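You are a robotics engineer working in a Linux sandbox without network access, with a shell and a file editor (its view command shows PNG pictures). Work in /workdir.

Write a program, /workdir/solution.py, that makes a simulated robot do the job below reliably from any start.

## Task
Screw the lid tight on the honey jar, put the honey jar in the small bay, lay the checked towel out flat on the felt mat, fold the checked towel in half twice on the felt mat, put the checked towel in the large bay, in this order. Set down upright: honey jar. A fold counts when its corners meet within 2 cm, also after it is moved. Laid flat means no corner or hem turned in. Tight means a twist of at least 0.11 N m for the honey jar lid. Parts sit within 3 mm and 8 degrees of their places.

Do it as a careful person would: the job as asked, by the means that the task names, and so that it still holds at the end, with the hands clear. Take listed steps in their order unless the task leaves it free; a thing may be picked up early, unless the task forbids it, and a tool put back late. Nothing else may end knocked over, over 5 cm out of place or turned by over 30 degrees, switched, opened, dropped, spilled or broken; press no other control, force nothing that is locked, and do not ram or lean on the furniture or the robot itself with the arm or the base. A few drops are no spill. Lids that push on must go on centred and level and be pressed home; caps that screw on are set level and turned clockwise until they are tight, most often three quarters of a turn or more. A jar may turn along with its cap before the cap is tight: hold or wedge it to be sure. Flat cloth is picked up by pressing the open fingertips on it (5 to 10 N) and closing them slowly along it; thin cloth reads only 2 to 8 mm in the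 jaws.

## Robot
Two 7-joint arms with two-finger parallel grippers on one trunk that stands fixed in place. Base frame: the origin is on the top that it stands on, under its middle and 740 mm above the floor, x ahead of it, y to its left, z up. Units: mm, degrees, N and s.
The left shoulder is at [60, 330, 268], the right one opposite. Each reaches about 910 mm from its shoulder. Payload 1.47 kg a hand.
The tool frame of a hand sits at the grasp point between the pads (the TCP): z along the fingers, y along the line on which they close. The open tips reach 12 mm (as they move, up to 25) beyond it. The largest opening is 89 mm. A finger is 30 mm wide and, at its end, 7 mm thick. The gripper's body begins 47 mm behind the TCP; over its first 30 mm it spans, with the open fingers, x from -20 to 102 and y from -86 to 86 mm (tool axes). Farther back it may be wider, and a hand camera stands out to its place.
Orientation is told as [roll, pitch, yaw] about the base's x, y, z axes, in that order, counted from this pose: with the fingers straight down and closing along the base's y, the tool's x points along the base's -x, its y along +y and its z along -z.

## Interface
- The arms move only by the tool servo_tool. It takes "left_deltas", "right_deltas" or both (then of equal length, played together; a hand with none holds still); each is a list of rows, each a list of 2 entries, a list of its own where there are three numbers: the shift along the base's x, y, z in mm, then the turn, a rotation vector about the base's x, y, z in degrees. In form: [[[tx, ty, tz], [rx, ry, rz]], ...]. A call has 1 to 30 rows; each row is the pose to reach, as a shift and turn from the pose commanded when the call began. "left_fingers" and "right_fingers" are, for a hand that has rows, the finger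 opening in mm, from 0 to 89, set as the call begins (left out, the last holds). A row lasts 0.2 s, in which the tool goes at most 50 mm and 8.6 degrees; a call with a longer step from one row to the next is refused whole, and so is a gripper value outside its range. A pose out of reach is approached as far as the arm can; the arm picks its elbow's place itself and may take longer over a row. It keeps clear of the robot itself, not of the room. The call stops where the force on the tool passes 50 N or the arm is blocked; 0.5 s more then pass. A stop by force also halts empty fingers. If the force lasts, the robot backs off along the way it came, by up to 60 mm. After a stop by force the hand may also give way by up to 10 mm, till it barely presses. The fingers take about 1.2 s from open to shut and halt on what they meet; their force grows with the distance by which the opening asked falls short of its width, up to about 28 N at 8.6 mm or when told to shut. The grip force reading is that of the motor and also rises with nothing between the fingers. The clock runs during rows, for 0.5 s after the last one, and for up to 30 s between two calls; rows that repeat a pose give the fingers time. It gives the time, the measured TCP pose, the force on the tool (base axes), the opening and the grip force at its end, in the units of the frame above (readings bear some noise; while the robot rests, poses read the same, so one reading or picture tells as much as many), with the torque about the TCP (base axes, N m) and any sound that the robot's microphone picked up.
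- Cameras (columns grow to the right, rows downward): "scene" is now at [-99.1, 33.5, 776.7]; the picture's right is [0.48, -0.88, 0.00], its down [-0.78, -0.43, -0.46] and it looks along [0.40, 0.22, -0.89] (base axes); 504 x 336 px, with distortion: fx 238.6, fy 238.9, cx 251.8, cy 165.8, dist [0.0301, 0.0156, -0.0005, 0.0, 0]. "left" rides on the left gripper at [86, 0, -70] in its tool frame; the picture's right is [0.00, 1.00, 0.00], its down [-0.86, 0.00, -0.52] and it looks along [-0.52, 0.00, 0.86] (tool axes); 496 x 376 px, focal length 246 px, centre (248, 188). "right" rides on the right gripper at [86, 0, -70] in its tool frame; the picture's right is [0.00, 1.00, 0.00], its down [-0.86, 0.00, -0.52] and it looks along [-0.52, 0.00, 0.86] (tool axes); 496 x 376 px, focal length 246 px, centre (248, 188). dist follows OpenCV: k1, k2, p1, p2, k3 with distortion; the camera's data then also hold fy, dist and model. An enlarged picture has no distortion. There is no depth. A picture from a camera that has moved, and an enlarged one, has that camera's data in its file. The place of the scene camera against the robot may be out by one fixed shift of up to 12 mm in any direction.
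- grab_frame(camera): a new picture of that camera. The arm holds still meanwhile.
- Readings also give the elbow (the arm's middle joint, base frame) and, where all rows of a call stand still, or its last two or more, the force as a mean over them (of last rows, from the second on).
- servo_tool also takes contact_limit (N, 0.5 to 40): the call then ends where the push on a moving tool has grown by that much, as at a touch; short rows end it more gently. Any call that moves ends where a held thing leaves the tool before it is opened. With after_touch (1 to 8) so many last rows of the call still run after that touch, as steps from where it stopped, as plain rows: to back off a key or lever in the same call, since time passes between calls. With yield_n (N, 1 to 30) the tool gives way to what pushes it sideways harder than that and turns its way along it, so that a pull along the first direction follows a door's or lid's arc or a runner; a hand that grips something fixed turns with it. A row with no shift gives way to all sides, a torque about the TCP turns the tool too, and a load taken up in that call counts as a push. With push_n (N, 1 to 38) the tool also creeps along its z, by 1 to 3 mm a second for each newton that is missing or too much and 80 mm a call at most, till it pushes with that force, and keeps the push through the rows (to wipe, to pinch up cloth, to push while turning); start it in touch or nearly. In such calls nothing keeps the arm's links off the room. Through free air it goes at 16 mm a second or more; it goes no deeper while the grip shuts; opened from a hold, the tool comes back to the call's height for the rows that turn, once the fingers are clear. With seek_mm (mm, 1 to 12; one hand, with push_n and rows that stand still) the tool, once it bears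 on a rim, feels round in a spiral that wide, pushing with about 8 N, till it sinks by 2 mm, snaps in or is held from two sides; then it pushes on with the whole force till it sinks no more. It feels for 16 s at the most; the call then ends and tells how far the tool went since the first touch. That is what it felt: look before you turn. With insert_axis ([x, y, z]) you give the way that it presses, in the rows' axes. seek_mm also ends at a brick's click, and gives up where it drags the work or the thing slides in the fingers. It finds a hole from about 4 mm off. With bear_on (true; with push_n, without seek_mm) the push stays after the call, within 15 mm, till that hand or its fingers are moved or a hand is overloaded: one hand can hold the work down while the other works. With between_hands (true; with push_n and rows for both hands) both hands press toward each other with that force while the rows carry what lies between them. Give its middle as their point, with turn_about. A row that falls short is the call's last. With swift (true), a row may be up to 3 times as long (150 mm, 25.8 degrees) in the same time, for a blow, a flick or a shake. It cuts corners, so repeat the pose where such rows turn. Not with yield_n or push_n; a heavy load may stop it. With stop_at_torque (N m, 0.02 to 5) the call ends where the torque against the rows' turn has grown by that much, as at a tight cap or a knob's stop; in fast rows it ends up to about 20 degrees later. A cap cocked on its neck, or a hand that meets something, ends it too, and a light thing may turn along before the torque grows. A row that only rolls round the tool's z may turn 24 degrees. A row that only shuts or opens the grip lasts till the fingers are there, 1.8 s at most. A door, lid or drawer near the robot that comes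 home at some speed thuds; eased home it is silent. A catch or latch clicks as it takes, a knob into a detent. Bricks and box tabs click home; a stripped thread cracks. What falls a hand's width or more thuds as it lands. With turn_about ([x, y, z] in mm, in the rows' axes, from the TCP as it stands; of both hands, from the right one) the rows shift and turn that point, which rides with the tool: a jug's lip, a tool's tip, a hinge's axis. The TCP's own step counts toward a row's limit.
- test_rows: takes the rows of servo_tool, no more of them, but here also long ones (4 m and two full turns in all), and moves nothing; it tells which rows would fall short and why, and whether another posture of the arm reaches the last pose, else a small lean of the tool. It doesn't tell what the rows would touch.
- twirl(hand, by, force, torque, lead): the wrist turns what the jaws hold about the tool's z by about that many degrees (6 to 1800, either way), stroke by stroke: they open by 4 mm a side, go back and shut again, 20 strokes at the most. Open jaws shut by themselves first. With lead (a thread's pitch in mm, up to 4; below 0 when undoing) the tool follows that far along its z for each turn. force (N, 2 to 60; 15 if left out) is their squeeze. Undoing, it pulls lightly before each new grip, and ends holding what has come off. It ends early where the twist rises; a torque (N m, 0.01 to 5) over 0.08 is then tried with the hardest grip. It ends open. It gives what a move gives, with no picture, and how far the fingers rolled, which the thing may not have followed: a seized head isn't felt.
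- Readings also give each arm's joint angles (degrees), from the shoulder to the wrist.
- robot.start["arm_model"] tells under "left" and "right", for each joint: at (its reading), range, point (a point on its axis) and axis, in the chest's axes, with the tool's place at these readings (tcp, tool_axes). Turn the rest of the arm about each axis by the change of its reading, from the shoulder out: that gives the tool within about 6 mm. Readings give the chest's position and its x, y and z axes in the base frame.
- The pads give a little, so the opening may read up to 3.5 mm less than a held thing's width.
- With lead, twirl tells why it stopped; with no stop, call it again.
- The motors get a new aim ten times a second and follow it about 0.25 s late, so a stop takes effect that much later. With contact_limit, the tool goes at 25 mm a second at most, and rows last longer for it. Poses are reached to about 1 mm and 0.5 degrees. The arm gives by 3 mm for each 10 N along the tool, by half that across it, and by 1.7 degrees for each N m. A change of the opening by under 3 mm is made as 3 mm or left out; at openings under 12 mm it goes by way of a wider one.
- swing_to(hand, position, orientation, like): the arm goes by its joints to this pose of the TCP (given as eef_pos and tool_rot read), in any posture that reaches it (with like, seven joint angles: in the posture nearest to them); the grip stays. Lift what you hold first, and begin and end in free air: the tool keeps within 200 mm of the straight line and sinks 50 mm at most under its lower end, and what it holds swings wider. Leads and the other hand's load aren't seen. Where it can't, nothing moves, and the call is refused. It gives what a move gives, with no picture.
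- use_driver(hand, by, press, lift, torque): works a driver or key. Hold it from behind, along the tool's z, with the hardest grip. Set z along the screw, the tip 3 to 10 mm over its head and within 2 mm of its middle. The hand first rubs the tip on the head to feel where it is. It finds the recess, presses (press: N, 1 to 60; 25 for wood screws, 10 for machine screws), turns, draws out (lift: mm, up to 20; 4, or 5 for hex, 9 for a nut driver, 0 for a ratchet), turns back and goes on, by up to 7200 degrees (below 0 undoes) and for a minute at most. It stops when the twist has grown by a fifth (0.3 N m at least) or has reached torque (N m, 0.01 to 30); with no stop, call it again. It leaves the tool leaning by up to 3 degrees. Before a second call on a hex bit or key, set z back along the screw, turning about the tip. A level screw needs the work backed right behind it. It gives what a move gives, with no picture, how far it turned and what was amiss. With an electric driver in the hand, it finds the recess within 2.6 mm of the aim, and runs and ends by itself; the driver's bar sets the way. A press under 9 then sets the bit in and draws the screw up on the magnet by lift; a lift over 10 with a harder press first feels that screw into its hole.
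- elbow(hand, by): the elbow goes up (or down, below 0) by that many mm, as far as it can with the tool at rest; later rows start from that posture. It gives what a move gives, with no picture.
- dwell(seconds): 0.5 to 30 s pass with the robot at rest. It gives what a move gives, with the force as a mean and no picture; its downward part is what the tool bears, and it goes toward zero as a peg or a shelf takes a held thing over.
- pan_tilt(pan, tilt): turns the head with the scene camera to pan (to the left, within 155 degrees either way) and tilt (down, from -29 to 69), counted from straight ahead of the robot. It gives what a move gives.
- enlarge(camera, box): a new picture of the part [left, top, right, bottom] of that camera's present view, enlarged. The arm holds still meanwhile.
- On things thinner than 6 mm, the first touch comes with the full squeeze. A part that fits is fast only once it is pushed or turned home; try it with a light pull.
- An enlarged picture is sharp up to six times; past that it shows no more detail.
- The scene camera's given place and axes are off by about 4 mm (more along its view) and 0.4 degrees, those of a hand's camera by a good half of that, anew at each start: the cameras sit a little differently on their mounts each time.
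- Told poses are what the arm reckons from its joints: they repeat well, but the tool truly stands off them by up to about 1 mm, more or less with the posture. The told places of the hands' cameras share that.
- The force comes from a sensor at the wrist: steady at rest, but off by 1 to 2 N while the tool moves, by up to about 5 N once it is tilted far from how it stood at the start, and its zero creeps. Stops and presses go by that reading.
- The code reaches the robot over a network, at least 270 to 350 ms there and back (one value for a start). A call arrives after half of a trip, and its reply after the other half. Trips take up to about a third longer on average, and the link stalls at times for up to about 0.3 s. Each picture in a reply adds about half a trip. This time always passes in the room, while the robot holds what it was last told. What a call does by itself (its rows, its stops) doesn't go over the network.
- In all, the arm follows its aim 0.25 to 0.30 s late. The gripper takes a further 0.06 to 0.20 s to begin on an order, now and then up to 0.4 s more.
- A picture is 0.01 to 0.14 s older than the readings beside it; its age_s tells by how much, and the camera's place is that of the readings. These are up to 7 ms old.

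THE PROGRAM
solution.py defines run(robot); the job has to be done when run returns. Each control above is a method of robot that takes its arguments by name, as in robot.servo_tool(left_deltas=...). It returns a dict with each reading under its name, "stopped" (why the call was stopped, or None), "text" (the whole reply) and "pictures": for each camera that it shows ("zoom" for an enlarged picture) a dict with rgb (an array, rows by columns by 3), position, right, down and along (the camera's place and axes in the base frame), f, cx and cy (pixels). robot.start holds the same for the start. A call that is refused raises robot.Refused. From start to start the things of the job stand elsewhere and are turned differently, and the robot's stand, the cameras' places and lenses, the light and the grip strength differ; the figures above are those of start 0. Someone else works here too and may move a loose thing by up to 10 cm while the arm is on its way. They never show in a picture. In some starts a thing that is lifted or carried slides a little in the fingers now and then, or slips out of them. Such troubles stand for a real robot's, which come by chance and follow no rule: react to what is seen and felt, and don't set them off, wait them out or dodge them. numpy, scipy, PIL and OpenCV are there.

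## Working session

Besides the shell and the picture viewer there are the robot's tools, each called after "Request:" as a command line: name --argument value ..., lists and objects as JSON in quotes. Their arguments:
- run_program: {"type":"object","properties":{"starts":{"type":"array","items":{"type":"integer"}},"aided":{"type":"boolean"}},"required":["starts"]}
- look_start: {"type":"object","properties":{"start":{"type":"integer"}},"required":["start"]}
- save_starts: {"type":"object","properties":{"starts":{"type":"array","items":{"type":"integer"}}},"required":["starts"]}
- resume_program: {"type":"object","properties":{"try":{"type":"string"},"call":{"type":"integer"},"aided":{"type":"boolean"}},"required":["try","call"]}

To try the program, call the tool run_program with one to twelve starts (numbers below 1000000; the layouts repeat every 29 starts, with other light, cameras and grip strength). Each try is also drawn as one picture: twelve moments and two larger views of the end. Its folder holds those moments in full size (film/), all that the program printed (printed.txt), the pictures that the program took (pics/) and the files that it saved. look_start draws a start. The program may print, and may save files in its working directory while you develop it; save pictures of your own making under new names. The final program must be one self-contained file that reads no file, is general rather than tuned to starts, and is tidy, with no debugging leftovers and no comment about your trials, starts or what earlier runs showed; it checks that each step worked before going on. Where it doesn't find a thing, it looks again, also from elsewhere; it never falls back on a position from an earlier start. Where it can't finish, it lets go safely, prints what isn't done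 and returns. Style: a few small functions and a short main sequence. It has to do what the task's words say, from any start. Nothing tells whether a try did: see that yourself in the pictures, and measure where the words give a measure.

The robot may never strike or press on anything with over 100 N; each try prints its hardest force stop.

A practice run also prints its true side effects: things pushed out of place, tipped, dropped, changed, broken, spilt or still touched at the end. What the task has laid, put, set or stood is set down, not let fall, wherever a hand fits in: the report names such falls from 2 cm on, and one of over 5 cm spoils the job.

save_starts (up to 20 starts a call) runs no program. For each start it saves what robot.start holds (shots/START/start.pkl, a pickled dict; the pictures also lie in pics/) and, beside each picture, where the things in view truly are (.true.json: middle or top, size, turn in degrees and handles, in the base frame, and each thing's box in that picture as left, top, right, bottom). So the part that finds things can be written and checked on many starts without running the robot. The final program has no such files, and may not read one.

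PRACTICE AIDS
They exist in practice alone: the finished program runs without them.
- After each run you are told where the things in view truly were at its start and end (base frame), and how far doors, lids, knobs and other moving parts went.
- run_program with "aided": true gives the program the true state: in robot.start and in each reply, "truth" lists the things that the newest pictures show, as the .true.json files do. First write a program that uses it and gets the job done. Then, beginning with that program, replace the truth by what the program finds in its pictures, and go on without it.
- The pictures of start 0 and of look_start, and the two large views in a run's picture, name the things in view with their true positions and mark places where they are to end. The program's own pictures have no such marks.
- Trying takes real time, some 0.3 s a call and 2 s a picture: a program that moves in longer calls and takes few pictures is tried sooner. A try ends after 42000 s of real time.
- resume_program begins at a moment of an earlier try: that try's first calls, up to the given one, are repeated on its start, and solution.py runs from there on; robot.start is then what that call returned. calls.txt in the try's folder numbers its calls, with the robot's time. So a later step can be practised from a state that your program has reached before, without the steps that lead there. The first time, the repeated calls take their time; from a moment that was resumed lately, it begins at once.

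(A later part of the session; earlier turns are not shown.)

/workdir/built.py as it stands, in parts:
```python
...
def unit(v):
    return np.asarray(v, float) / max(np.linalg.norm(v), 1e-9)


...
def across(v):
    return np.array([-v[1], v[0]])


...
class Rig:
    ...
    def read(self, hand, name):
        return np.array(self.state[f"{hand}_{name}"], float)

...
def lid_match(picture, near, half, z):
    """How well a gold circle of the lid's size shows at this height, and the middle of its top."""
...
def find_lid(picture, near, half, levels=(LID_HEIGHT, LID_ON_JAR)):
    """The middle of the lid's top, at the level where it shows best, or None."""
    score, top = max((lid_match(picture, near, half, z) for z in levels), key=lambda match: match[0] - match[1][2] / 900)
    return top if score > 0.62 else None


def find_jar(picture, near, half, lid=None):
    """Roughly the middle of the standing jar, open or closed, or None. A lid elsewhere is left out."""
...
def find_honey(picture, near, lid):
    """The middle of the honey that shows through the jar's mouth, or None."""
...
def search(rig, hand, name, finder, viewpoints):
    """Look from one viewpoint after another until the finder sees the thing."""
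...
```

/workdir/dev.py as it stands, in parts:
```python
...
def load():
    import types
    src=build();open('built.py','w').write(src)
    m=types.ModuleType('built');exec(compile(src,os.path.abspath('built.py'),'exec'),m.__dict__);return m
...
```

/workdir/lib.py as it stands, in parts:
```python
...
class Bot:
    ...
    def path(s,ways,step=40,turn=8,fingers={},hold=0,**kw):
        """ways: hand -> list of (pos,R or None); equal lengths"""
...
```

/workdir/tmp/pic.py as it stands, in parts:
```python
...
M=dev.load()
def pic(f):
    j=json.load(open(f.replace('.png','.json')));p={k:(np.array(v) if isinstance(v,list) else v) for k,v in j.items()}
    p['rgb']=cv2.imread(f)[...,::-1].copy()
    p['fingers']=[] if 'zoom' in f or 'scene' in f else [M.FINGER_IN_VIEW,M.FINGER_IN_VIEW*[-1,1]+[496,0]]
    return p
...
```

```bash
cd /workdir && nproc && python3 tmp/sum.py 058 2>&1 | cut -c1-900
```

```text
2
== 0: sp470 sp425 tr212/222/227 #128near465:3,3 #143flat0.96:-57,4,5,1:14 sp442 tr219/200/178 #198near462:15,5 sp436 tr225/226/225 #228near464:0,2 #243flat0.99:-60,9,6,10:7 sp442 tr221/209/197 #273near461:1,2 #288flat0.97:-78,13,7,14:10 #337<the towel does not lie flat> sp470 fl sp391 tr232/233/232 #409near466:8,2 #419<TROUBLE late>
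== 1: sp469 fl sp408 tr211/202/52 #114<too little of the towel lies on the table to let> sp461 fl sp441 tr185/201/213 #177near456:5,2 #192flat1.04:16,15,11,1:7 sp436 #219FIRST201x487(true 25,79) #219<the first fold is not even> sp469 fl sp441 tr222/224/225 #276near462:1,1 #291flat0.99:-48,8,1,11:8 sp442 tr215/197/179 #332near460:1,5 #347flat0.99:-40,7,11,16:8 sp441 tr218/205/190 #371<TROUBLE late>
== 4: sp470 sp431 tr215/221/226 #151near460:6,3 #166flat1.04:11,9,8,7:9 sp436 #193FIRST173x467(true 5,2) #219<the strip's hems could not be pinched> sp438 sp469 fl sp442 tr169/132/102 #281<too little of the towel lies on the table to let> sp470 fl sp439 tr228/229/228 #342near457:4,2 #357flat1.04:7,11,8,12:5 #365<TROUBLE late>
== 9: #61<close_jar: the lid on the jar was not found from> #105<close_jar: the lid did not sink on the neck> #144<close_jar: the lid did not sink on the neck> #151<TROUBLE the lid did not sink on the neck ['close> sp449 sp471 fl sp431 tr210/217/223 #221near459:1,2 #236flat1.03:9,15,4,5:5 sp435 #263FIRST172x467(true 8,3) #289<the strip's hems could not be pinched> sp442 sp470 fl sp429 tr209/199/177 #375near455:100,4 #381<TROUBLE late>
== 11: sp384 sp471 sp406 tr242/252/261 #143near458:2,4 #158flat1.04:5,8,8,7:4 sp444 #185FIRST175x468(true 4,2) #212<the strip's hems could not be pinched> sp449 sp471 fl sp420 tr33/115/69 #274<too little of the towel lies on the table to let> sp455 fl sp378 tr227/221/213 #329<TROUBLE late>
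== 14: #19<close_jar: stopped in row 2 (right hand): the he> sp405 sp471 fl sp414 tr178/193/202 #155near457:1,6 #170flat1.03:4,12,4,4:9 sp432 #197FIRST175x468(true 23,6) ben0.22 #233<the strip's crease could not be pinched> #264<no corner of the towel was found> #294<no corner of the towel was found> #301<TROUBLE no corner of the towel was found ['fold_> #301<DONE>
== 15: sp421 sp471 fl sp441 tr13/65/107 #137<too little of the towel lies on the table to let> sp469 fl sp418 tr225/230/229 #197near457:4,6 #212flat1.06:9,13,10,18:6 sp432 #239FIRST189x477(true 38,7) #239<the first fold is not even> sp428 sp469 fl sp442 tr129/171/207 #299<too little of the towel lies on the table to let> #306<TROUBLE too little of the towel lies on the tabl> #306<DONE>
== 17: sp470 fl sp386 tr236/236/104 #128near190:100,25 sp317 #146<the hands do not hold a long edge> sp469 fl sp376 tr104/151/70 #196<too little of the towel lies on the table to let> sp460 fl sp376 tr226/220/209 #259near470:11,2 sp441 tr231/231/231 #289near457:6,1 #304flat0.98:-59,12,9,11:6 sp441 tr221/199/173 #360near455:10,3 #375<TROUBLE late>
== 19: sp409 sp469 fl sp441 tr221/207/191 #147near510:63,5 sp430 tr226/228/230 #177near449:3,0 #192flat1.02:8,10,2,1:9 sp436 #219FIRST184x468(true 7,39) #244<the strip's hems could not be pinched> sp421 sp469 fl sp439 tr181/199/215 #316near448:3,1 #331flat1.02:4,11,1,-2:8 sp436 #358FIRST183x466(true 8,38) #379<TROUBLE late>
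== 20: #28<close_jar: the lid is not in the right hand> sp469 fl sp436 tr226/226/228 #161near456:2,5 #176flat1.05:8,15,12,10:4 sp432 #203FIRST178x476(true 3,5) ben0.42 #232<the strip's hems could not be pinched> sp446 sp469 fl sp345 #290<the hands do not hold a long edge> sp470 fl sp441 tr203/209/221 #352near454:1,1 #367flat1.05:11,20,9,7:9 sp432 #384<TROUBLE late>
== 21: #83<stow_jar: the jar is not seen standing in the sm> #98<stow_jar: the jar was not found> #100<TROUBLE the jar was not found ['stow_jar', 'loca> sp471 fl sp438 tr217/226/228 #153near438:19,1 sp433 tr217/225/227 #183near459:5,2 #198flat1.00:-15,15,4,13:6 sp440 tr167/185/196 #251<too little of the towel lies on the table to let> sp470 sp411 tr188/176/165 #302<too little of the towel lies on the table to let> sp470 fl sp414 tr217/226/227 #363near454:26,15 sp434 #381<TROUBLE late>
== 26: #55<close_jar: the lid on the jar was not found from> #92<close_jar: the lid is not in the right hand> #111<close_jar: the jar is not in the right hand> #114<TROUBLE the jar is not in the right hand ['close> #123<stopped in row 3 (left hand): the force on the t> #165<stopped in row 3 (right hand): the force on the > sp470 sp434 tr214/212/212 #248near456:3,3 #263flat1.01:-30,2,6,9:6 sp440 tr222/218/215 #293near461:4,2 #308flat1.01:-31,6,10,12:10 sp442 tr221/213/205 #349near461:5,3 #364flat1.01:-40,4,4,12:7 sp440 tr220/211/204 #394near460:5,4 #409flat1.00:-42,4,2,9:6 #423<the towel does not lie flat> #430<TROUBLE the towel does not lie flat ['fold_and_s> #430<DONE>
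```

```bash
cd /workdir && cat tmp/lg.sh tmp/pic.py tmp/v1.py; tmp/lg.sh 058 26 1 60 | cut -c1-220
```

```text
#!/bin/bash
# lg.sh run start from to : compact log
awk -v a=$3 -v b=$4 '/^#/{n=substr($1,2)+0} n>=a&&n<=b' /workdir/runs/$1_start$2/log.txt | grep -v "bay\|felt mat\|gift tray\|candle" | sed -E 's/ el\[[^]]*\]//; s/ T\[[^]]*\]//; s/ r=[0-9]+//; s/servo_tool //; s/checked towel //; s/; the commanded.*//; s/_fingers//g; s/, /,/g' | tr -s ' ' | tr '\n' ' ' | sed 's/#/\n#/g'; echo
import json,cv2,numpy as np,sys
sys.path.insert(0,'/workdir')
import dev
M=dev.load()
def pic(f):
    j=json.load(open(f.replace('.png','.json')));p={k:(np.array(v) if isinstance(v,list) else v) for k,v in j.items()}
    p['rgb']=cv2.imread(f)[...,::-1].copy()
    p['fingers']=[] if 'zoom' in f or 'scene' in f else [M.FINGER_IN_VIEW,M.FINGER_IN_VIEW*[-1,1]+[496,0]]
    return p
def box(c,size):return M.Box([np.array(c[:2])+np.array(size)/2*[a,b] for a in(1,-1) for b in(1,-1)])
def table(p):
    c=np.array(p['truth']['felt mat']['top'][:2]);return M.Table(box(c,M.MAT_SIZE),box(c+[10,425],M.TRAY_SIZE))
import sys;sys.path.insert(0,'/workdir/tmp')
from pic import *
ims=[]
for f in sys.argv[1:]:
    p=pic(f);T=table(p);c=p['position'][:2]
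    o=M.find_towel(p,T,c,260);v=M.View(p,c,260,3,1.5)
    im=np.uint8(v.rgb*(0.4+0.6*v.seen[...,None]))[...,::-1].copy()
    if o is not None:
        for q in o:cv2.circle(im,tuple(((q-v.origin)/v.step).astype(int)[::-1].tolist()),0,(0,255,255))
    for q in p['truth']['checked towel']['own_corners']:cv2.circle(im,tuple(((q[:2]-v.origin)/v.step).astype(int)[::-1].tolist()),4,(255,0,0))
    ims.append(np.hstack([cv2.resize(p['rgb'][...,::-1],(456,346)),im[::-1,::-1]]))
while len(ims)%2:ims.append(ims[0]*0)
cv2.imwrite('/workdir/tmp/m.png',np.vstack([np.hstack(ims[i:i+2]) for i in range(0,len(ims),2)]))

#1 t=4.2 swing_to travel<park   r [ 340.1 -580.3 249.9] [ 0 0 138] F[ 0. -0.1 0.2] w=88.9/0.0 j7=0  * honey jar [386,-314,31] yaw=72 tilt=0  * honey jar lid [141,-236,6] yaw=50 tilt=0  * [[112,42,4],[176,149,4],[328,190,
#2 t=8.8 swing_to travel<look   l [439.8 160.1 430. ] [ 0 0 -180] F[-0.2 0.1 -0.1] w=88.9/0.0 j7=24 
#3 t=8.8 grab_frame look<search camera=left 
#4 t=12.6 swing_to travel<look   l [395. 535.4 400.4] [ 0 0 -180] F[-0.2 0. 0. ] w=88.9/0.1 j7=-31 
#5 t=12.6 grab_frame look<search camera=left 
#6 t=15.4 travel<park left=89  l [339.3 580.2 249.4] [ 0 0 -138] F[-0.1 0.2 0. ] w=88.9/0.1 j7=0 
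#7 t=18.3 swing_to travel<look   r [ 420.4 -230.7 329.5] [ 0 0 -170] F[ 0. -0.1 0.1] w=88.9/0.1 j7=5 
#8 t=18.3 grab_frame look<search camera=right 
#9 t=21.8 swing_to travel<look   r [ 144.4 -234.7 140.4] [ 0 -25 -132] F[0.3 0. 0. ] w=88.9/0.0 j7=0 
#10 t=21.8 grab_frame look<locate camera=right 
#11 t=25.4 swing_to travel<look   r [ 419.8 -229.7 330.3] [ 0 0 -170] F[-0.1 -0.1 0.1] w=88.9/0.1 j7=5 
#12 t=25.4 grab_frame look<search camera=right 
#13 t=28.8 swing_to travel<look   r [ 390.5 -313.3 140. ] [ 0 0 -177] F[-0.1 -0.2 0.1] w=88.9/0.2 j7=0 
#14 t=28.8 grab_frame look<locate camera=right 
#15 t=31.7 swing_to travel<look   r [ 144.1 -233. 139.4] [ 0 -24 -131] F[ 0.4 0.2 -0.3] w=88.9/0.3 j7=0 
#16 t=31.7 grab_frame look<locate camera=right 
#17 t=33.7 grasp<put_lid_on right=72  r [ 145.7 -230.7 53.1] [ 0 -26 -131] F[-0.1 0.3 0.3] w=71.8/0.1 j7=0 
#18 t=35.4 lower<grasp contact_limit=6  r [ 145.5 -231.3 29.7] [ 0 -26 -131] F[-0.2 -0.2 -0.1] w=71.8/0.0 j7=0 
#19 t=37.6 grasp<put_lid_on right=0  r [ 145.3 -231.2 30.8] [ 0 -26 -131] F[-0.2 -0.9 3.6] w=48.6/20.7 j7=0 
#20 t=39.1 put_lid_on<close_jar   r [ 165.1 -208.7 130.5] [ 0 -26 -131] F[ 0.1 0.1 -0.3] w=47.9/18.8 j7=0  * honey jar lid [162,-213,107] yaw=52 tilt=3 
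#21 t=41.2 aim_lid<put_lid_on   r [ 378. -330. 160.6] [ 0 -26 -131] F[0. 0.1 0.3] w=47.9/19.3 j7=-28  * honey jar lid [374,-334,137] yaw=52 tilt=3 
#22 t=41.2 grab_frame aim_lid<put_lid_on camera=right 
#23 t=43.5 seat_lid<put_lid_on   r [ 396.7 -311.9 103.8] [ 0 -26 -131] F[0.7 0.5 0. ] w=47.9/18.8 j7=-26  * honey jar lid [393,-316,80] yaw=52 tilt=3 
#24 t=45.1 lower<seat_lid contact_limit=2.5  r [ 396.4 -312.3 91.4] [ 0 -26 -131] F[ 0.1 0. -0.3] w=47.9/19.3 j7=-26  * honey jar lid [393,-317,68] yaw=52 tilt=1 
#25 t=62.6 seat_lid<put_lid_on push_n=6 seek_mm=7 insert_axis=[0,0,-1] right=0  r [ 409.3 -316.3 88.9] [ -1 -26 -130] F[-0.9 -0.3 9.3] w=48.3/19.4 j7=-29  ! the right tool went since the first touch: [11.8,-4.3,-2.0]  * 
#26 t=63.9 withdraw<put_lid_on   r [ 425. -298.3 136.9] [ -1 -26 -130] F[ 0. -0.4 0.2] w=48.3/19.2 j7=-29  * honey jar lid [421,-302,116] yaw=52 tilt=6 
#27 t=65.1 aim_lid<put_lid_on   r [ 381.8 -329.3 160.3] [ 0 -26 -131] F[ 0. 0.1 -0.2] w=48.3/18.9 j7=-28  * honey jar lid [378,-333,139] yaw=51 tilt=5 
#28 t=65.1 grab_frame aim_lid<put_lid_on camera=right 
#29 t=67.4 seat_lid<put_lid_on   r [ 395.8 -310.1 103.8] [ 0 -26 -131] F[0.1 0. 0.1] w=48.3/18.6 j7=-26  * honey jar lid [392,-314,82] yaw=52 tilt=5 
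#30 t=69.3 lower<seat_lid contact_limit=2.5  r [ 395.3 -310.1 87. ] [ 0 -26 -131] F[ 0.3 -0.4 0.7] w=48.3/18.9 j7=-26  * honey jar lid [391,-314,66] yaw=52 tilt=4 
#31 t=71.0 open_up<put_lid_on right=70  r [ 395.3 -310.1 86.9] [ 0 -26 -131] F[ 0.4 -0.2 0.3] w=69.9/0.1 j7=-26  * honey jar [400,-313,31] yaw=125 tilt=0  * honey jar lid [523,-111,10] yaw=-63 tilt=154 
#32 t=72.2 withdraw<open_up   r [ 411.4 -290.5 141.3] [ 0 -26 -131] F[ 0.1 -0.2 0.1] w=69.9/0.1 j7=-26  ! heard: thud  * honey jar lid [822,-588,-729] yaw=-28 tilt=167 
#33 t=75.6 swing_to travel<look   r [ 393.1 -311.9 139.4] [ 0 0 -22] F[0. 0. 0.3] w=69.9/0.0 j7=-147 
#34 t=77.0 travel<look right=89  r [ 393.3 -311.9 139.6] [ 0 0 -22] F[0. 0.2 0.2] w=88.9/0.1 j7=-147 
#35 t=77.0 grab_frame look<locate camera=right 
#36 t=81.8 swing_to travel<look   r [ 420. -230. 329.6] [ 0 0 -170] F[ 0. 0. -0.3] w=88.9/0.1 j7=4 
#37 t=81.8 grab_frame look<search camera=right 
#38 t=86.6 swing_to travel<look   r [ 408.9 -306. 139.6] [ 0 0 -21] F[ 0.3 -0.1 -0.3] w=88.9/0.0 j7=-149 
#39 t=86.6 grab_frame look<locate camera=right 
#40 t=91.7 swing_to travel<look   r [ 400.3 -359.4 329.8] [ 0 0 150] F[ 0.2 0.1 -0.4] w=88.9/0.1 j7=24 
#41 t=91.7 grab_frame look<search camera=right 
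#42 t=96.9 swing_to travel<look   r [ 406.5 -316.5 139.9] [ 0 0 -23] F[-0.3 -0.2 -0.4] w=88.9/0.0 j7=-152 
#43 t=96.9 grab_frame look<locate camera=right 
#44 t=102.2 swing_to travel<look   r [ 399.8 -359.9 330.2] [ 0 0 150] F[ 0. 0.1 -0.5] w=88.9/0.0 j7=24 
#45 t=102.2 grab_frame look<search camera=right 
#46 t=107.4 swing_to travel<look   r [ 407.1 -316.6 139.5] [ 0 0 -23] F[0.2 0.2 0. ] w=88.9/0.1 j7=-152 
#47 t=107.4 grab_frame look<locate camera=right 
#48 t=112.2 swing_to travel<look   r [329.6 -79.8 329.8] [ 0 0 -140] F[-0.5 -0.4 -0.2] w=88.9/0.1 j7=2 
#49 t=112.2 grab_frame look<search camera=right 
#50 t=116.9 swing_to travel<look   r [ 403.2 -292.1 139.8] [ 0 0 -19] F[-0.1 -0.1 -0.2] w=88.9/0.0 j7=-148 
#51 t=116.9 grab_frame look<locate camera=right 
#52 t=121.7 swing_to travel<look   r [330. -80.1 329.6] [ 0 0 -140] F[ 0.4 -0.2 -0.1] w=88.9/0.0 j7=2 
#53 t=121.7 grab_frame look<search camera=right 
#54 t=126.4 swing_to travel<look   r [ 403.2 -291.8 139.9] [ 0 0 -19] F[ 0.1 0.1 -0.1] w=88.9/0.0 j7=-149 
#55 t=126.4 grab_frame look<locate camera=right >>> close_jar: the lid on the jar was not found from close by 
#56 t=129.6 open_up<let_go left=70  l [338.5 581. 249.3] [ 0 0 -138] F[-0.1 -0.1 0.1] w=69.9/0.0 j7=0 
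#57 t=131.2 open_up<let_go right=70  r [ 403.2 -291.7 140. ] [ 0 0 -19] F[ 0.2 -0.1 -0.2] w=69.9/0.2 j7=-149 
#58 t=135.3 swing_to travel<look   r [ 419.9 -229.8 330.5] [ 0 0 -170] F[ 0. 0. -0.1] w=69.9/0.1 j7=5 
#59 t=136.7 travel<look right=89  r [ 420. -229.9 330.2] [ 0 0 -170] F[ 0. -0.1 -0.2] w=88.9/0.0 j7=5 
#60 t=136.7 grab_frame look<search camera=right 
```

```bash
cd /workdir && for s in 26 9; do echo == $s; grep -A6 -E "^#[0-9]+ .*(seat_lid|open_up<put_lid_on)" runs/058_start$s/log.txt | grep -v "bay\|felt mat\|gift tray\|candle\|checked\|^--" | sed -E 's/ el\[[^]]*\]//; s/ r=[0-9]+//; s/servo_tool //; s/, /,/g' | tr -s ' ' | head -60; done
```

```text
== 26
#23 t=43.5 seat_lid<put_lid_on 
 r [ 396.7 -311.9 103.8] [ 0 -26 -131] F[0.7 0.5 0. ] T[-0.06,0.07,0.0] w=47.9/18.8 j7=-26
 * honey jar lid [393,-316,80] yaw=52 tilt=3
#24 t=45.1 lower<seat_lid contact_limit=2.5
 r [ 396.4 -312.3 91.4] [ 0 -26 -131] F[ 0.1 0. -0.3] T[-0.01,0.02,0.0] w=47.9/19.3 j7=-26
 * honey jar lid [393,-317,68] yaw=52 tilt=1
#25 t=62.6 seat_lid<put_lid_on push_n=6 seek_mm=7 insert_axis=[0,0,-1] right_fingers=0
 r [ 409.3 -316.3 88.9] [ -1 -26 -130] F[-0.9 -0.3 9.3] T[0.24,0.26,-0.01] w=48.3/19.4 j7=-29
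 ! the right tool went since the first touch: [11.8,-4.3,-2.0]
 * honey jar [389,-313,31] yaw=71 tilt=0
 * honey jar lid [405,-320,68] yaw=52 tilt=6
#26 t=63.9 withdraw<put_lid_on 
 r [ 425. -298.3 136.9] [ -1 -26 -130] F[ 0. -0.4 0.2] T[0.07,-0.02,-0.02] w=48.3/19.2 j7=-29
#29 t=67.4 seat_lid<put_lid_on 
 r [ 395.8 -310.1 103.8] [ 0 -26 -131] F[0.1 0. 0.1] T[0.01,0.0,0.0] w=48.3/18.6 j7=-26
 * honey jar lid [392,-314,82] yaw=52 tilt=5
#30 t=69.3 lower<seat_lid contact_limit=2.5
 r [ 395.3 -310.1 87. ] [ 0 -26 -131] F[ 0.3 -0.4 0.7] T[0.08,0.05,-0.01] w=48.3/18.9 j7=-26
 * honey jar lid [391,-314,66] yaw=52 tilt=4
#31 t=71.0 open_up<put_lid_on right_fingers=70
 r [ 395.3 -310.1 86.9] [ 0 -26 -131] F[ 0.4 -0.2 0.3] T[0.05,0.03,-0.01] w=69.9/0.1 j7=-26
 * honey jar [400,-313,31] yaw=125 tilt=0
 * honey jar lid [523,-111,10] yaw=-63 tilt=154
#32 t=72.2 withdraw<open_up 
 r [ 411.4 -290.5 141.3] [ 0 -26 -131] F[ 0.1 -0.2 0.1] T[0.04,-0.01,0.0] w=69.9/0.1 j7=-26
 ! heard: thud
#83 t=173.1 seat_lid<put_lid_on 
 r [140.2 51.8 98.4] [ 0 0 -177] F[-0.3 -0.4 -1.7] T[0.06,0.0,0.0] w=50.5/20.7 j7=71
#84 t=174.8 lower<seat_lid contact_limit=2.5
 r [140. 52.3 77.5] [ 0 0 -178] F[ 0. 0.3 -2.4] T[-0.05,0.04,0.0] w=50.5/20.7 j7=77
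#85 t=176.2 open_up<put_lid_on right_fingers=70
 r [140. 52.3 77.6] [ 0 0 -178] F[ 0.2 0.5 -0.1] T[-0.07,0.03,0.0] w=69.5/0.1 j7=76
#86 t=177.5 withdraw<open_up 
 r [139.8 52.7 140.3] [ 0 0 -178] F[0.1 0.5 0.1] T[-0.06,0.02,0.02] w=69.5/0.0 j7=65
#87 t=182.8 swing_to travel<look 
 r [139.9 53. 139.5] [ 0 0 54] F[ 0. 0.1 -0.1] T[-0.02,0.01,0.0] w=69.5/0.0 j7=-156
#88 t=184.3 travel<look right_fingers=89
== 9
#32 t=55.2 seat_lid<put_lid_on 
 r [ 318.9 -296.4 100.5] [ 0 0 -164] F[ 0. -0.2 -0.1] T[0.04,0.01,0.01] w=48.1/26.8 j7=-1
 * honey jar lid [319,-296,79] yaw=-53 tilt=0
#33 t=56.8 lower<seat_lid contact_limit=2.5
 r [ 318.9 -296.1 89. ] [ 0 0 -165] F[-0.1 -0.3 -0.3] T[0.05,-0.01,0.0] w=48.1/26.6 j7=-1
 * honey jar lid [318,-296,68] yaw=-55 tilt=9
#34 t=74.6 seat_lid<put_lid_on push_n=6 seek_mm=7 insert_axis=[0,0,-1] right_fingers=0
 r [ 324.2 -298.7 79.9] [ 0 0 -164] F[0.3 2. 5. ] T[0.1,-0.03,0.0] w=48.1/26.1 j7=-2
 ! the right tool went since the first touch: [4.9,-2.7,-4.9]
 * honey jar [311,-301,31] yaw=151 tilt=0
 * honey jar lid [322,-299,62] yaw=-58 tilt=28
#35 t=76.4 open_up<put_lid_on right_fingers=70
 r [ 324. -298.8 79.9] [ 0 0 -165] F[ 0. -0.3 -0.2] T[0.05,0.01,0.0] w=69.7/0.1 j7=-2
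 * honey jar lid [389,-275,6] yaw=-90 tilt=180
#36 t=77.7 withdraw<open_up 
 r [ 322.6 -298.9 138.1] [ 0 0 -165] F[-0.2 -0.2 -0.4] T[0.03,-0.02,0.0] w=69.7/0.1 j7=-2
#37 t=81.5 swing_to travel<look 
 r [ 317.7 -296.6 139.8] [ -2 4 -18] F[-0.1 -0.3 -0.2] T[0.04,-0.01,-0.01] w=69.7/0.2 j7=-144
#90 t=181.1 seat_lid<put_lid_on 
 r [ 316.4 -156.7 97.7] [ 0 0 -171] F[-0.1 -0.6 -0.3] T[0.08,0.01,0.0] w=48.4/26.7 j7=18
 * honey jar lid [317,-156,78] yaw=-90 tilt=180
#91 t=182.8 lower<seat_lid contact_limit=2.5
 r [ 316.8 -156.5 87.7] [ 0 0 -171] F[-0.2 -0.5 0.4] T[0.07,-0.01,0.0] w=48.1/26.7 j7=19
 * honey jar lid [317,-156,68] yaw=-91 tilt=180
#92 t=200.2 seat_lid<put_lid_on push_n=6 seek_mm=7 insert_axis=[0,0,-1] right_fingers=0
 r [ 315.7 -150. 86.5] [ 0 0 -171] F[-1.4 -1.4 7.3] T[0.07,-0.04,-0.02] w=46.8/23.4 j7=20
 ! the right tool went since the first touch: [-2.0,5.7,-1.0]
 * honey jar lid [317,-149,68] yaw=-99 tilt=180
#93 t=201.4 withdraw<put_lid_on 
 r [ 314.1 -151. 137.8] [ 0 0 -171] F[-0.1 -0.7 -0.1] T[0.11,-0.01,0.0] w=46.8/23.2 j7=19
 * honey jar lid [315,-151,119] yaw=-99 tilt=180
#96 t=204.8 seat_lid<put_lid_on 
 r [ 318.4 -155.7 98.7] [ 0 0 -171] F[-0.2 -0.7 0. ] T[0.09,-0.02,0.0] w=46.8/22.8 j7=18
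 * honey jar lid [320,-155,80] yaw=-99 tilt=180
#97 t=206.5 lower<seat_lid contact_limit=2.5
 r [ 319. -155.6 86.4] [ 0 1 -170] F[ 0.1 -0.7 0.8] T[0.09,-0.01,0.0] w=46.8/24.0 j7=18
 * honey jar lid [321,-155,68] yaw=-98 tilt=180
#98 t=223.9 seat_lid<put_lid_on push_n=6 seek_mm=7 insert_axis=[0,0,-1] right_fingers=0
 r [ 321.2 -149.5 86.9] [ 0 1 -170] F[-1.1 0.3 5.1] T[-0.01,-0.03,-0.01] w=46.3/23.4 j7=19
 ! the right tool went since the first touch: [1.8,5.7,0.0]
 * honey jar lid [323,-149,68] yaw=-98 tilt=180
#99 t=225.2 withdraw<put_lid_on 
 r [ 320.5 -149.9 138. ] [ 0 1 -170] F[ 0.1 -0.4 0. ] T[0.06,0.02,-0.01] w=46.3/23.3 j7=18
 * honey jar lid [322,-149,119] yaw=-98 tilt=180
#102 t=228.4 seat_lid<put_lid_on 
 r [ 319.8 -155.2 99.3] [ 0 0 -171] F[ 0.1 -0.2 0. ] T[0.04,0.02,0.0] w=46.3/22.9 j7=18
 * honey jar lid [321,-155,81] yaw=-99 tilt=179
#103 t=230.1 lower<seat_lid contact_limit=2.5
 r [ 319.8 -155.9 86.6] [ 0 0 -171] F[-0.2 -0.6 1.1] T[0.07,0.0,-0.01] w=46.3/22.9 j7=18
 * honey jar lid [321,-155,68] yaw=-99 tilt=180
#104 t=247.6 seat_lid<put_lid_on push_n=6 seek_mm=7 insert_axis=[0,0,-1] right_fingers=0
 r [ 322.2 -149.6 86.5] [ 0 1 -171] F[-0.9 0.1 4.8] T[0.06,-0.01,0.0] w=46.3/23.0 j7=19
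 ! the right tool went since the first touch: [1.7,5.7,0.0]
 * honey jar [316,-157,31] yaw=151 tilt=0
 * honey jar lid [324,-149,68] yaw=-99 tilt=180
#105 t=248.8 withdraw<put_lid_on 
 r [ 320.7 -151.3 137.8] [ 0 0 -171] F[ 0. -0.4 0. ] T[0.07,0.01,0.0] w=46.3/23.8 j7=18
#129 t=285.0 seat_lid<put_lid_on 
 r [ 319.6 -156.5 98.2] [ 0 0 -171] F[-0.1 -1.1 -0.3] T[0.16,-0.01,0.01] w=46.3/27.3 j7=23
 * honey jar lid [319,-156,78] yaw=-99 tilt=180
```

```bash
cd /workdir && cat > tmp/seat.py <<'E'
import re,sys,glob,numpy as np
for d in sorted(glob.glob('runs/0[0-9][0-9]_start*')):
    try:L=open(d+'/log.txt').read().split('\n')
    except: continue
    jar=lid=None;cur='';out=[]
    blocks=[];b=None
    for l in L:
        if l.startswith('#'):b={'h':l,'l':[]};blocks.append(b)
        elif b:b['l'].append(l)
    for b in blocks:
        pos=None;went=''
        for l in b['l']:
            m=re.search(r'\* honey jar \[(.*)\]',l)
            if m:jar=np.array(eval(m[1]))
            m=re.search(r'\* honey jar lid \[(.*)\] yaw=\S+ tilt=(\S+)',l)
            if m:lid=np.array(eval(m[1]));tl=m[2]
            m=re.match(r'\s+r \[(.*?)\] \[(.*?)\]',l)
            if m:pos=np.array(m[1].split(),float);rot=m[2].split()
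            if 'went since' in l:went=l.split(':')[1].split(';')[0]
        if jar is None or lid is None:continue
        if 'lower<seat_lid' in b['h']:out.append(f"touch hand{rot[1]} d={(lid-jar)[:2].tolist()} z={lid[2]} t={tl}")
        if 'seek_mm' in b['h']:out.append(f"SEEK{went} d={(lid-jar)[:2].tolist()} z={lid[2]} t={tl}")
        if 'open_up<put_lid_on' in b['h']:out.append(f"open d={(lid-jar)[:2].tolist()} z={lid[2]} t={tl}")
    if out:print(d[5:],' | '.join(out)[:400])
E
python3 tmp/seat.py
```

```text
017_start1 touch hand0 d=[3, 1] z=68 t=5 | SEEK [-0.7, -0.5, -5.1] d=[-2, -1] z=63 t=4
017_start12 touch hand-29 d=[6, -1] z=70 t=3 | SEEK [-3.6, 0.7, -5.8] d=[1, -1] z=62 t=3
017_start13 touch hand-13 d=[0, 0] z=61 t=0
017_start15 touch hand0 d=[2, 2] z=65 t=12 | SEEK [3.6, 1.1, -7.5] d=[0, 0] z=61 t=0
017_start17 touch hand-15 d=[1, 2] z=67 t=4 | SEEK [2.0, -1.0, -5.1] d=[0, 0] z=61 t=1
017_start18 touch hand-8 d=[4, 0] z=68 t=11 | SEEK [-4.6, -3.6, -5.6] d=[0, 0] z=61 t=0
017_start2 touch hand0 d=[4, 1] z=68 t=10 | SEEK [-0.9, -3.8, -5.2] d=[-1, -1] z=62 t=2
017_start7 touch hand-22 d=[0, 0] z=61 t=0
019_start10 touch hand-6 d=[4, 2] z=68 t=11 | SEEK [0.2, -2.4, -6.8] d=[-1, 0] z=62 t=1 | open d=[0, 0] z=61 t=0
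019_start12 touch hand-29 d=[6, -3] z=68 t=0 | SEEK [-3.7, 5.5, -6.7] d=[-2, -2] z=64 t=7 | open d=[0, 0] z=61 t=0
019_start13 touch hand-13 d=[0, 0] z=65 t=0 | SEEK [3.7, 0.6, -2.4] d=[0, 0] z=61 t=0 | open d=[0, 0] z=61 t=0
019_start16 touch hand-29 d=[0, 0] z=61 t=0 | open d=[0, 0] z=61 t=0
019_start2 touch hand0 d=[4, -1] z=68 t=11 | SEEK [-0.1, 0.6, -6.1] d=[-2, -1] z=63 t=4 | open d=[0, 0] z=61 t=0
019_start22 touch hand0 d=[0, 0] z=61 t=0 | open d=[0, 0] z=61 t=0
019_start23 touch hand0 d=[5, 0] z=68 t=7 | SEEK [-4.6, -2.6, -7.3] d=[0, 0] z=61 t=0 | open d=[0, 0] z=61 t=0
019_start3 touch hand-9 d=[5, 1] z=68 t=2 | SEEK [-2.8, 0.2, -5.8] d=[2, 1] z=62 t=13 | open d=[0, 0] z=61 t=0
019_start5 touch hand0 d=[2, 1] z=66 t=10 | SEEK [-4.5, -3.6, -5.1] d=[0, 0] z=61 t=0 | open d=[0, 0] z=61 t=0
019_start6 touch hand-18 d=[0, 0] z=65 t=1 | SEEK [-5.1, -3.5, -1.5] d=[0, 0] z=61 t=0 | open d=[0, 0] z=61 t=0
019_start7 touch hand-22 d=[0, 0] z=61 t=0 | open d=[0, 0] z=61 t=0
019_start8 touch hand0 d=[4, 1] z=68 t=4 | SEEK [-2.6, -0.9, -7.1] d=[0, 0] z=62 t=1 | open d=[0, 0] z=61 t=0
058_start0 touch hand0 d=[4, 0] z=68 t=9 | SEEK [0.8, 5.8, -7.2] d=[0, 0] z=61 t=1 | open d=[0, 0] z=61 t=0
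058_start1 touch hand1 d=[3, 1] z=68 t=8 | SEEK [-4.4, 0.5, -5.6] d=[0, 0] z=61 t=1 | open d=[0, 0] z=61 t=0
058_start11 touch hand-14 d=[1, -1] z=66 t=1 | SEEK [-1.8, -0.7, -5.1] d=[0, 0] z=61 t=0 | open d=[0, 0] z=61 t=0
058_start14 touch hand0 d=[3, 1] z=68 t=12 | SEEK [-2.1, -1.3, -6.2] d=[0, 0] z=61 t=0 | open d=[0, 0] z=61 t=0
058_start15 touch hand0 d=[2, 4] z=68 t=5 | SEEK [-1.6, -4.5, -8.8] d=[0, 0] z=61 t=0 | open d=[0, 0] z=61 t=0
058_start17 touch hand-15 d=[3, -2] z=68 t=3 | SEEK [4.3, 2.2, -7.7] d=[0, 0] z=61 t=0 | open d=[0, 0] z=61 t=0
058_start19 touch hand-24 d=[3, 0] z=68 t=1 | SEEK [-3.3, -1.3, -7.2] d=[1, 0] z=61 t=0 | open d=[0, 0] z=61 t=0
058_start20 touch hand0 d=[2, 1] z=68 t=7 | SEEK [-0.7, 5.8, -5.5] d=[0, 0] z=61 t=0 | open d=[0, 0] z=61 t=0
058_start21 touch hand-2 d=[3, 0] z=68 t=7 | SEEK [-3.1, 2.9, -7.3] d=[0, 0] z=61 t=0 | open d=[0, 0] z=61 t=0
058_start26 touch hand-26 d=[7, -3] z=68 t=1 | SEEK [11.8, -4.3, -2.0] d=[16, -7] z=68 t=6 | touch hand-26 d=[2, -1] z=66 t=4 | open d=[123, 202] z=10 t=154 | touch hand0 d=[422, -275] z=-729 t=167 | open d=[422, -275] z=-729 t=167
058_start4 touch hand0 d=[2, 1] z=66 t=15 | SEEK [-8.6, -6.6, -5.4] d=[0, 0] z=61 t=0 | open d=[0, 0] z=61 t=0
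058_start9 touch hand0 d=[4, 2] z=68 t=9 | SEEK [4.9, -2.7, -4.9] d=[11, 2] z=62 t=28 | open d=[78, 26] z=6 t=180 | touch hand0 d=[2, 1] z=68 t=180 | SEEK [-2.0, 5.7, -1.0] d=[2, 8] z=68 t=180 | touch hand1 d=[6, 2] z=68 t=180 | SEEK [1.8, 5.7, 0.0] d=[8, 8] z=68 t=180 | touch hand0 d=[6, 2] z=68 t=180 | SEEK [1.7, 5.7, 0.0] d=[8, 8] z=68 t=180 | touch hand0 d=[3, 1] z=68 t=180 | SEEK [6.2, -0.9, -0.2] d=[10
```

```bash
cd /workdir && cat > tmp/aim.py <<'E'
import sys,glob,json;sys.path.insert(0,'/workdir/tmp')
from pic import *
from scipy.spatial.transform import Rotation as R
for d in sorted(glob.glob('runs/019_start*')+glob.glob('runs/058_start*')+glob.glob('runs/017_start*')):
    fs=sorted(glob.glob(d+'/my/0[0-4]*_right.png'));prev=None
    for f in fs:
        j=json.load(open(f.replace('.png','.json')))
        if 'who' not in j:break
        if j['who'][0]=='aim_lid':
            p=pic(f);q=pic(prev);st=p['state'];ax=R.from_euler('xyz',st['right_tool_rot'],degrees=True).as_matrix()@M.FINGERS_DOWN
            X=M.unit(ax[:2,0]);Y=M.across(X)
            lt=np.array(q['truth']['honey jar lid']['centre']);ls=M.find_lid(q,lt,110,[12])
            jt=np.array(p['truth']['honey jar']['centre']);top=np.array(p['truth']['honey jar lid']['centre'])+[0,0,6]
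            js=M.find_jar(p,jt[:2],130,top);h=M.find_honey(p,js,top) if js is not None else None
            ih=M.lid_match(p,top,10,top[2])
            L=lambda a,b:'None' if a is None else np.array([(a[:2]-b[:2])@X,(a[:2]-b[:2])@Y]).round(1)
            print(d[5:].ljust(12),'tilt',round(np.degrees(np.arccos(-ax[2,2]))),'lid',L(ls,lt),'jar',L(js,jt),'honey',L(h,jt),'inhand',L(ih[1],top),round(ih[0],2),'cam',round((p['position'][:2]-jt[:2])@X),round(p['position'][2]),'|',round((q['position'][:2]-lt[:2])@X))
            break
        prev=f
E
python3 tmp/aim.py
```

```text
017_start1   tilt 0 lid [ 0.6 -1.7] jar [ 1.3 -1.9] honey [ 4.2 -1.3] inhand [ 1.2 -1.3] 0.78 cam 62 227 | 92
017_start12  tilt 29 lid [-1.3 -2.4] jar [-2.1 -1.2] honey [ 0.4 -7.8] inhand [ 4.8 -1.9] 0.44 cam 89 182 | 106
017_start13  tilt 13 lid [ 4.6 -0.5] jar [ 5. -2.] honey None inhand [-0.8 -0.8] 0.76 cam 78 208 | 109
017_start15  tilt 0 lid [-0.2  2.2] jar [-0.8  3.3] honey [2.4 3. ] inhand [2.4 3.4] 0.64 cam 61 226 | 85
017_start17  tilt 15 lid [ 0.2 -4.1] jar [ 2.3 -3. ] honey None inhand [ 6.7 -4.5] 0.57 cam 78 205 | 109
017_start18  tilt 8 lid [2.9 0.4] jar [4.  0.2] honey [ 7.2 -0.5] inhand [6.6 1.6] 0.66 cam 70 216 | 104
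017_start2   tilt 0 lid [ 2.3 -2.8] jar [ 1.9 -2.6] honey [ 6.6 -2.4] inhand [ 3.1 -1.9] 0.72 cam 64 227 | 90
017_start7   tilt 22 lid [ 1.8 -0. ] jar [1.  1.3] honey None inhand [-0.1  0.7] 0.75 cam 83 193 | 109
019_start10  tilt 6 lid [-1.5 -3.2] jar [-2.  -1.9] honey [ 2.8 -3.4] inhand [ 1.1 -1.9] 0.7 cam 66 219 | 98
019_start12  tilt 29 lid [-1.3 -2.4] jar [-2.1 -1.2] honey [ 0.2 -6.9] inhand [ 1.6 -1.9] 0.68 cam 90 179 | 107
019_start13  tilt 13 lid [ 4.6 -0.5] jar [ 4.9 -2. ] honey None inhand [-1.  -1.3] 0.74 cam 76 209 | 110
019_start16  tilt 29 lid [-0.3  0.9] jar [-1.9 -0.7] honey [-0.7 -0.3] inhand [-11.2   2.1] 0.48 cam 91 180 | 101
019_start2   tilt 0 lid [ 2.8 -2.9] jar [ 2.3 -3.3] honey [ 6.9 -3.2] inhand [ 2.4 -2.3] 0.71 cam 65 227 | 88
019_start22  tilt 0 lid [2.7 0.4] jar [3.3 0.7] honey [ 2.5 -0.3] inhand [-0.4 -0.2] 0.78 cam 59 228 | 88
019_start23  tilt 0 lid [0.2 0.5] jar [ 1.5 -0.3] honey [ 4.3 -0.1] inhand [-1.1 -0. ] 0.78 cam 62 226 | 87
019_start3   tilt 9 lid [0.5 1. ] jar [2.5 1.4] honey [ 3.  -2.3] inhand [-1.7  1.2] 0.79 cam 73 215 | 93
019_start5   tilt 0 lid [-1.7  2.1] jar [-2.6  2.7] honey [0.5 2.5] inhand [-5.   2.3] 0.79 cam 58 227 | 83
019_start6   tilt 18 lid [ 2.8 -0.8] jar [ 2.1 -1.2] honey None inhand [ 1.8 -0.4] 0.79 cam 80 200 | 106
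019_start7   tilt 22 lid [ 1.8 -0. ] jar [1.  1.5] honey None inhand [0.3 0.4] 0.77 cam 83 192 | 109
019_start8   tilt 0 lid [-0.3  0.6] jar [1.8 0.1] honey [ 4.5 -0.2] inhand [ 1.4 -0.5] 0.71 cam 62 227 | 84
058_start0   tilt 0 lid [-0.5 -1.7] jar [ 1.5 -2.1] honey [ 2.  -3.3] inhand [-0.5 -1.7] 0.74 cam 61 227 | 85
058_start1   tilt 1 lid [ 0.6 -1.7] jar [ 1.2 -1.7] honey [ 3.8 -1.4] inhand [ 1.8 -1. ] 0.76 cam 61 228 | 90
058_start11  tilt 14 lid [ 2.9 -0.4] jar [ 2.1 -1.2] honey None inhand [ 5.8 -1.5] 0.68 cam 77 206 | 106
058_start14  tilt 0 lid [ 1.5 -0.6] jar [ 2.5 -0.6] honey [ 4.6 -1.6] inhand [-0.3 -0.4] 0.8 cam 63 226 | 88
058_start15  tilt 0 lid [-0.2  2.2] jar [-0.1  3.8] honey [3.3 3.3] inhand [3.7 4. ] 0.61 cam 62 226 | 86
058_start17  tilt 15 lid [ 0.6 -4.2] jar [ 2.1 -2.9] honey None inhand [ 6.7 -4.5] 0.54 cam 81 205 | 107
058_start19  tilt 24 lid [3.  3.5] jar [3.5 2.4] honey [4.7 0.1] inhand [2.1 2.2] 0.79 cam 90 189 | 108
058_start21  tilt 2 lid [1.1 1.2] jar [2.  1.2] honey [ 3.6 -0.5] inhand [-2.   0.4] 0.75 cam 65 224 | 96
058_start26  tilt 26 lid [ 4.2 -0.3] jar [ 4.2 -1.9] honey [ 6.2 -7.5] inhand [-2.9 -1.2] 0.59 cam 91 187 | 112
058_start4   tilt 0 lid [-0.9 -1.3] jar [-0.4 -1.5] honey [ 1.9 -0.9] inhand [-0.6 -0.3] 0.83 cam 60 227 | 85
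058_start9   tilt 0 lid [-1.1 -0.2] jar [ 0.9 -0.3] honey [ 3.8 -0.4] inhand [-2.3 -0.9] 0.74 cam 62 228 | 85
```

```bash
cd /workdir && tmp/lg.sh 058 0 18 60 | cut -c1-260
```

```text
#18 t=33.3 lower<grasp contact_limit=6  r [ 221. -150. 26.4] [ 0 0 -132] F[ 0.2 -0.4 -0.1] w=72.0/0.2 j7=-7 
#19 t=35.5 grasp<put_lid_on right=0  r [ 221.2 -149.9 26.7] [ 0 0 -132] F[-0.3 -0.7 3. ] w=48.8/27.0 j7=-7  * honey jar lid [221,-150,6] yaw=-163 tilt=0 
#20 t=37.1 put_lid_on<close_jar   r [ 241.1 -128. 125.7] [ 0 0 -132] F[-0.5 -0.6 -0.1] w=48.8/27.3 j7=-6  * honey jar lid [241,-128,105] yaw=-163 tilt=0 
#21 t=38.8 aim_lid<put_lid_on   r [ 293. -275.2 156.4] [ 0 0 -132] F[ 0. -0.2 -0.3] w=48.8/27.1 j7=-30  * honey jar lid [293,-275,136] yaw=-163 tilt=0 
#22 t=38.8 grab_frame aim_lid<put_lid_on camera=right  * honey jar lid [292,-274,136] yaw=-163 tilt=0 
#23 t=41.1 seat_lid<put_lid_on   r [ 311.9 -255.3 100.5] [ 0 0 -131] F[0.6 0.2 0.1] w=48.8/27.6 j7=-28  * honey jar lid [312,-255,80] yaw=-163 tilt=0 
#24 t=42.8 lower<seat_lid contact_limit=2.5  r [ 311.7 -255.3 87.7] [ 0 0 -132] F[ 0.1 -0.2 -0.3] w=48.1/26.0 j7=-28  * honey jar lid [312,-256,68] yaw=-164 tilt=9 
#25 t=60.3 seat_lid<put_lid_on push_n=6 seek_mm=7 insert_axis=[0,0,-1] right=0  r [ 312.9 -249.5 78.5] [ -2 0 -132] F[-3.7 -0.1 6.4] w=48.1/25.9 j7=-28  ! the right tool went since the first touch: [0.8,5.8,-7.2]  * honey jar [312,-249,31] yaw=154 tilt=1  * ho
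#26 t=62.2 open_up<put_lid_on right=70  r [ 312.8 -249.4 78.5] [ -2 0 -132] F[-0.3 -0.3 -0.1] w=69.7/0.2 j7=-28  * honey jar [311,-249,31] yaw=154 tilt=0  * honey jar lid [311,-249,61] yaw=-168 tilt=0 
#27 t=63.5 withdraw<open_up   r [ 313.7 -251.6 138.2] [ -1 0 -132] F[ 0.3 -0.2 -0.5] w=69.7/0.0 j7=-28 
#28 t=66.9 swing_to travel<look   r [ 311.6 -256.5 139.8] [-1 3 -9] F[ 0. -0.1 -0.3] w=69.7/0.0 j7=-144 
#29 t=68.6 travel<look right=89  r [ 311.7 -256.5 139.8] [-1 2 -9] F[ 0. -0.1 -0.4] w=88.4/0.0 j7=-144 
#30 t=68.6 grab_frame look<locate camera=right 
#31 t=71.0 grasp<run_lid_down right=72  r [ 314.3 -247.5 103.5] [ 0 0 -9] F[-0.2 -0.3 0.1] w=71.6/0.0 j7=-142 
#32 t=72.8 lower<grasp contact_limit=6  r [ 314.3 -247.6 80.3] [ 0 0 -9] F[-0.2 -0.1 -0.4] w=71.6/0.1 j7=-142 
#33 t=75.0 grasp<run_lid_down right=0  r [ 314.1 -248. 81.1] [ 0 0 -9] F[ 0.4 -0.6 0.1] w=48.8/26.9 j7=-142  * honey jar [312,-248,31] yaw=154 tilt=0  * honey jar lid [312,-248,61] yaw=-167 tilt=0 
#34 t=76.3 run_lid_down<close_jar push_n=4 right=0  r [ 314.3 -248. 81.1] [ 0 0 -9] F[-1.8 -1.6 5.4] w=48.8/26.8 j7=-142 
#35 t=79.2 run_lid_down<close_jar push_n=4  r [ 314.3 -246.9 79.8] [ 0 0 -149] F[0.5 0.1 2.7] w=48.8/27.3 j7=-16  * honey jar [316,-246,31] yaw=127 tilt=0  * honey jar lid [316,-246,60] yaw=53 tilt=0 
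#36 t=82.1 run_lid_down<close_jar push_n=4  r [ 313.8 -248.2 78.3] [ 0 0 71] F[ 1.1 -1.7 3.7] w=48.8/26.8 j7=108  * honey jar [313,-250,31] yaw=106 tilt=0  * honey jar lid [313,-250,59] yaw=-87 tilt=0 
#37 t=83.8 run_lid_down<close_jar   r [ 313.8 -247.6 87. ] [ 0 0 72] F[-0.1 -0.3 -2.6] w=48.8/27.0 j7=108  * honey jar [313,-250,40] yaw=106 tilt=0  * honey jar lid [313,-250,67] yaw=-87 tilt=0 
#38 t=86.7 close_jar<keep_trying   r [ 350.1 -129.9 204.9] [ 0 0 71] F[-0.1 0. -2.3] w=48.8/26.7 j7=125  * honey jar [349,-132,158] yaw=106 tilt=0  * honey jar lid [349,-132,185] yaw=-87 tilt=0 
#39 t=90.0 swing_to close_jar<keep_trying   l [350.4 -10.5 210.4] [ 38 -90 -128] F[-1.1 -1.3 1.2] w=88.7/0.0 j7=23 
#40 t=91.7 close_jar<keep_trying left=80  l [ 349. -129.7 149.7] [ 40 -90 -130] F[-1.3 -0.4 1. ] w=79.9/0.1 j7=12 
#41 t=93.9 close_jar<keep_trying left=0  l [ 348.8 -129.5 149.7] [-44 -90 -46] F[-3.5 -1.1 1.3] w=51.7/27.4 j7=13 
#42 t=95.7 twist<turn_lid_tight right=0  r [ 350.4 -129.8 205.1] [ 0 0 71] F[ 2.5 0.7 -2.9] w=48.8/27.0 j7=125 
#43 t=98.0 turn_lid_tight<close_jar stop_at_torque=0.13  r [ 351. -130. 205.1] [ 0 0 59] F[ 1.6 0.4 -3. ] w=48.8/26.9 j7=136  ! stopped in row 5 (right hand): the torque grew by the amount asked  * honey jar lid [350,-132,185] yaw=-99 tilt=0 
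#44 t=99.6 twist<turn_lid_tight right=0  r [ 350.8 -130. 205.1] [ 0 0 59] F[ 0.6 0.2 -3.1] w=48.8/27.1 j7=136  * honey jar lid [349,-132,185] yaw=-99 tilt=0 
#45 t=101.0 turn_lid_tight<close_jar stop_at_torque=0.13  r [ 350.7 -130.1 205.2] [ 0 0 56] F[ 0.1 -0.1 -3.3] w=48.8/27.1 j7=138  ! stopped in row 3 (right hand): the torque grew by the amount asked  * honey jar [349,-132,158] yaw=105 tilt=0  * honey jar lid [
#46 t=102.7 twist<turn_lid_tight right=0  r [ 350.7 -130.1 205.2] [ 0 0 57] F[-0.2 -0.1 -3.3] w=48.8/26.7 j7=138 
#47 t=104.0 turn_lid_tight<close_jar stop_at_torque=0.13  r [ 350.6 -130.2 205.3] [ 0 0 55] F[ 0.6 0.1 -3.4] w=48.8/26.5 j7=140  ! stopped in row 3 (right hand): the torque grew by the amount asked  * honey jar lid [349,-132,185] yaw=-103 tilt=0 
#48 t=105.7 twist<turn_lid_tight right=0  r [ 350.5 -130.2 205.2] [ 0 0 55] F[ 0.5 0. -3.3] w=48.8/27.0 j7=140 
#49 t=107.0 turn_lid_tight<close_jar stop_at_torque=0.13  r [ 350.2 -130.3 205.3] [ 0 0 53] F[-0.2 0.1 -3.7] w=48.8/27.5 j7=141  ! stopped in row 3 (right hand): the torque grew by the amount asked  * honey jar lid [349,-132,185] yaw=-105 tilt=0 
#50 t=108.7 twist<turn_lid_tight right=0  r [ 350.2 -130.4 205.3] [ 0 0 54] F[-0.3 0.1 -3.8] w=48.8/27.4 j7=141 
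#51 t=110.4 close_jar<keep_trying left=80  l [ 348.6 -129.5 149.8] [-13 -90 -78] F[-1.4 -1.1 1. ] w=79.6/0.0 j7=13  * honey jar [349,-132,159] yaw=105 tilt=0  * honey jar lid [349,-132,186] yaw=-104 tilt=0 
#52 t=112.2 close_jar<keep_trying   l [349.5 -9.7 210.2] [-10 -90 -80] F[-1.3 -0.6 1.3] w=79.6/0.1 j7=23  * honey jar [349,-132,158] yaw=105 tilt=0 
#53 t=114.0 set_down<close_jar   r [ 350.5 -130.3 95.8] [ 0 0 54] F[ 0.2 -0.1 -2.5] w=48.8/27.1 j7=145  * honey jar [349,-132,49] yaw=105 tilt=0  * honey jar lid [349,-132,76] yaw=-105 tilt=0 
#54 t=115.9 lower<set_down contact_limit=2.5  r [ 349.9 -130.9 77.6] [ 0 0 54] F[ 0.1 -0.3 -2.3] w=48.8/27.2 j7=148  * honey jar [348,-133,31] yaw=106 tilt=0  * honey jar lid [349,-133,58] yaw=-104 tilt=0 
#55 t=117.4 open_up<set_down right=70  r [ 349.7 -129.7 77.9] [ 0 0 54] F[ 0. -0.2 -0.2] w=70.0/0.1 j7=148  * honey jar [349,-133,31] yaw=106 tilt=0 
#56 t=118.7 withdraw<open_up   r [ 348.9 -129.6 140.2] [ 0 0 54] F[ 0.1 -0.2 0. ] w=70.0/0.1 j7=142 
#57 t=122.6 swing_to travel<park   r [ 340. -580.2 249.9] [ 0 0 138] F[ 0. -0.2 -0.3] w=70.0/0.0 j7=0 
#58 t=124.1 travel<park right=89  r [ 340.3 -579.8 249.9] [ 0 0 138] F[ 0.1 -0.2 -0.1] w=88.7/0.2 j7=0 
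#59 t=127.3 swing_to travel<look   l [397.4 640.4 400.2] [ 0 0 180] F[ 0.4 0.2 -0.2] w=79.6/0.1 j7=-41 
#60 t=128.7 travel<look left=89  l [397.6 640.2 400.2] [ 0 0 180] F[ 0.3 0.4 -0.2] w=88.7/0.0 j7=-41 
```

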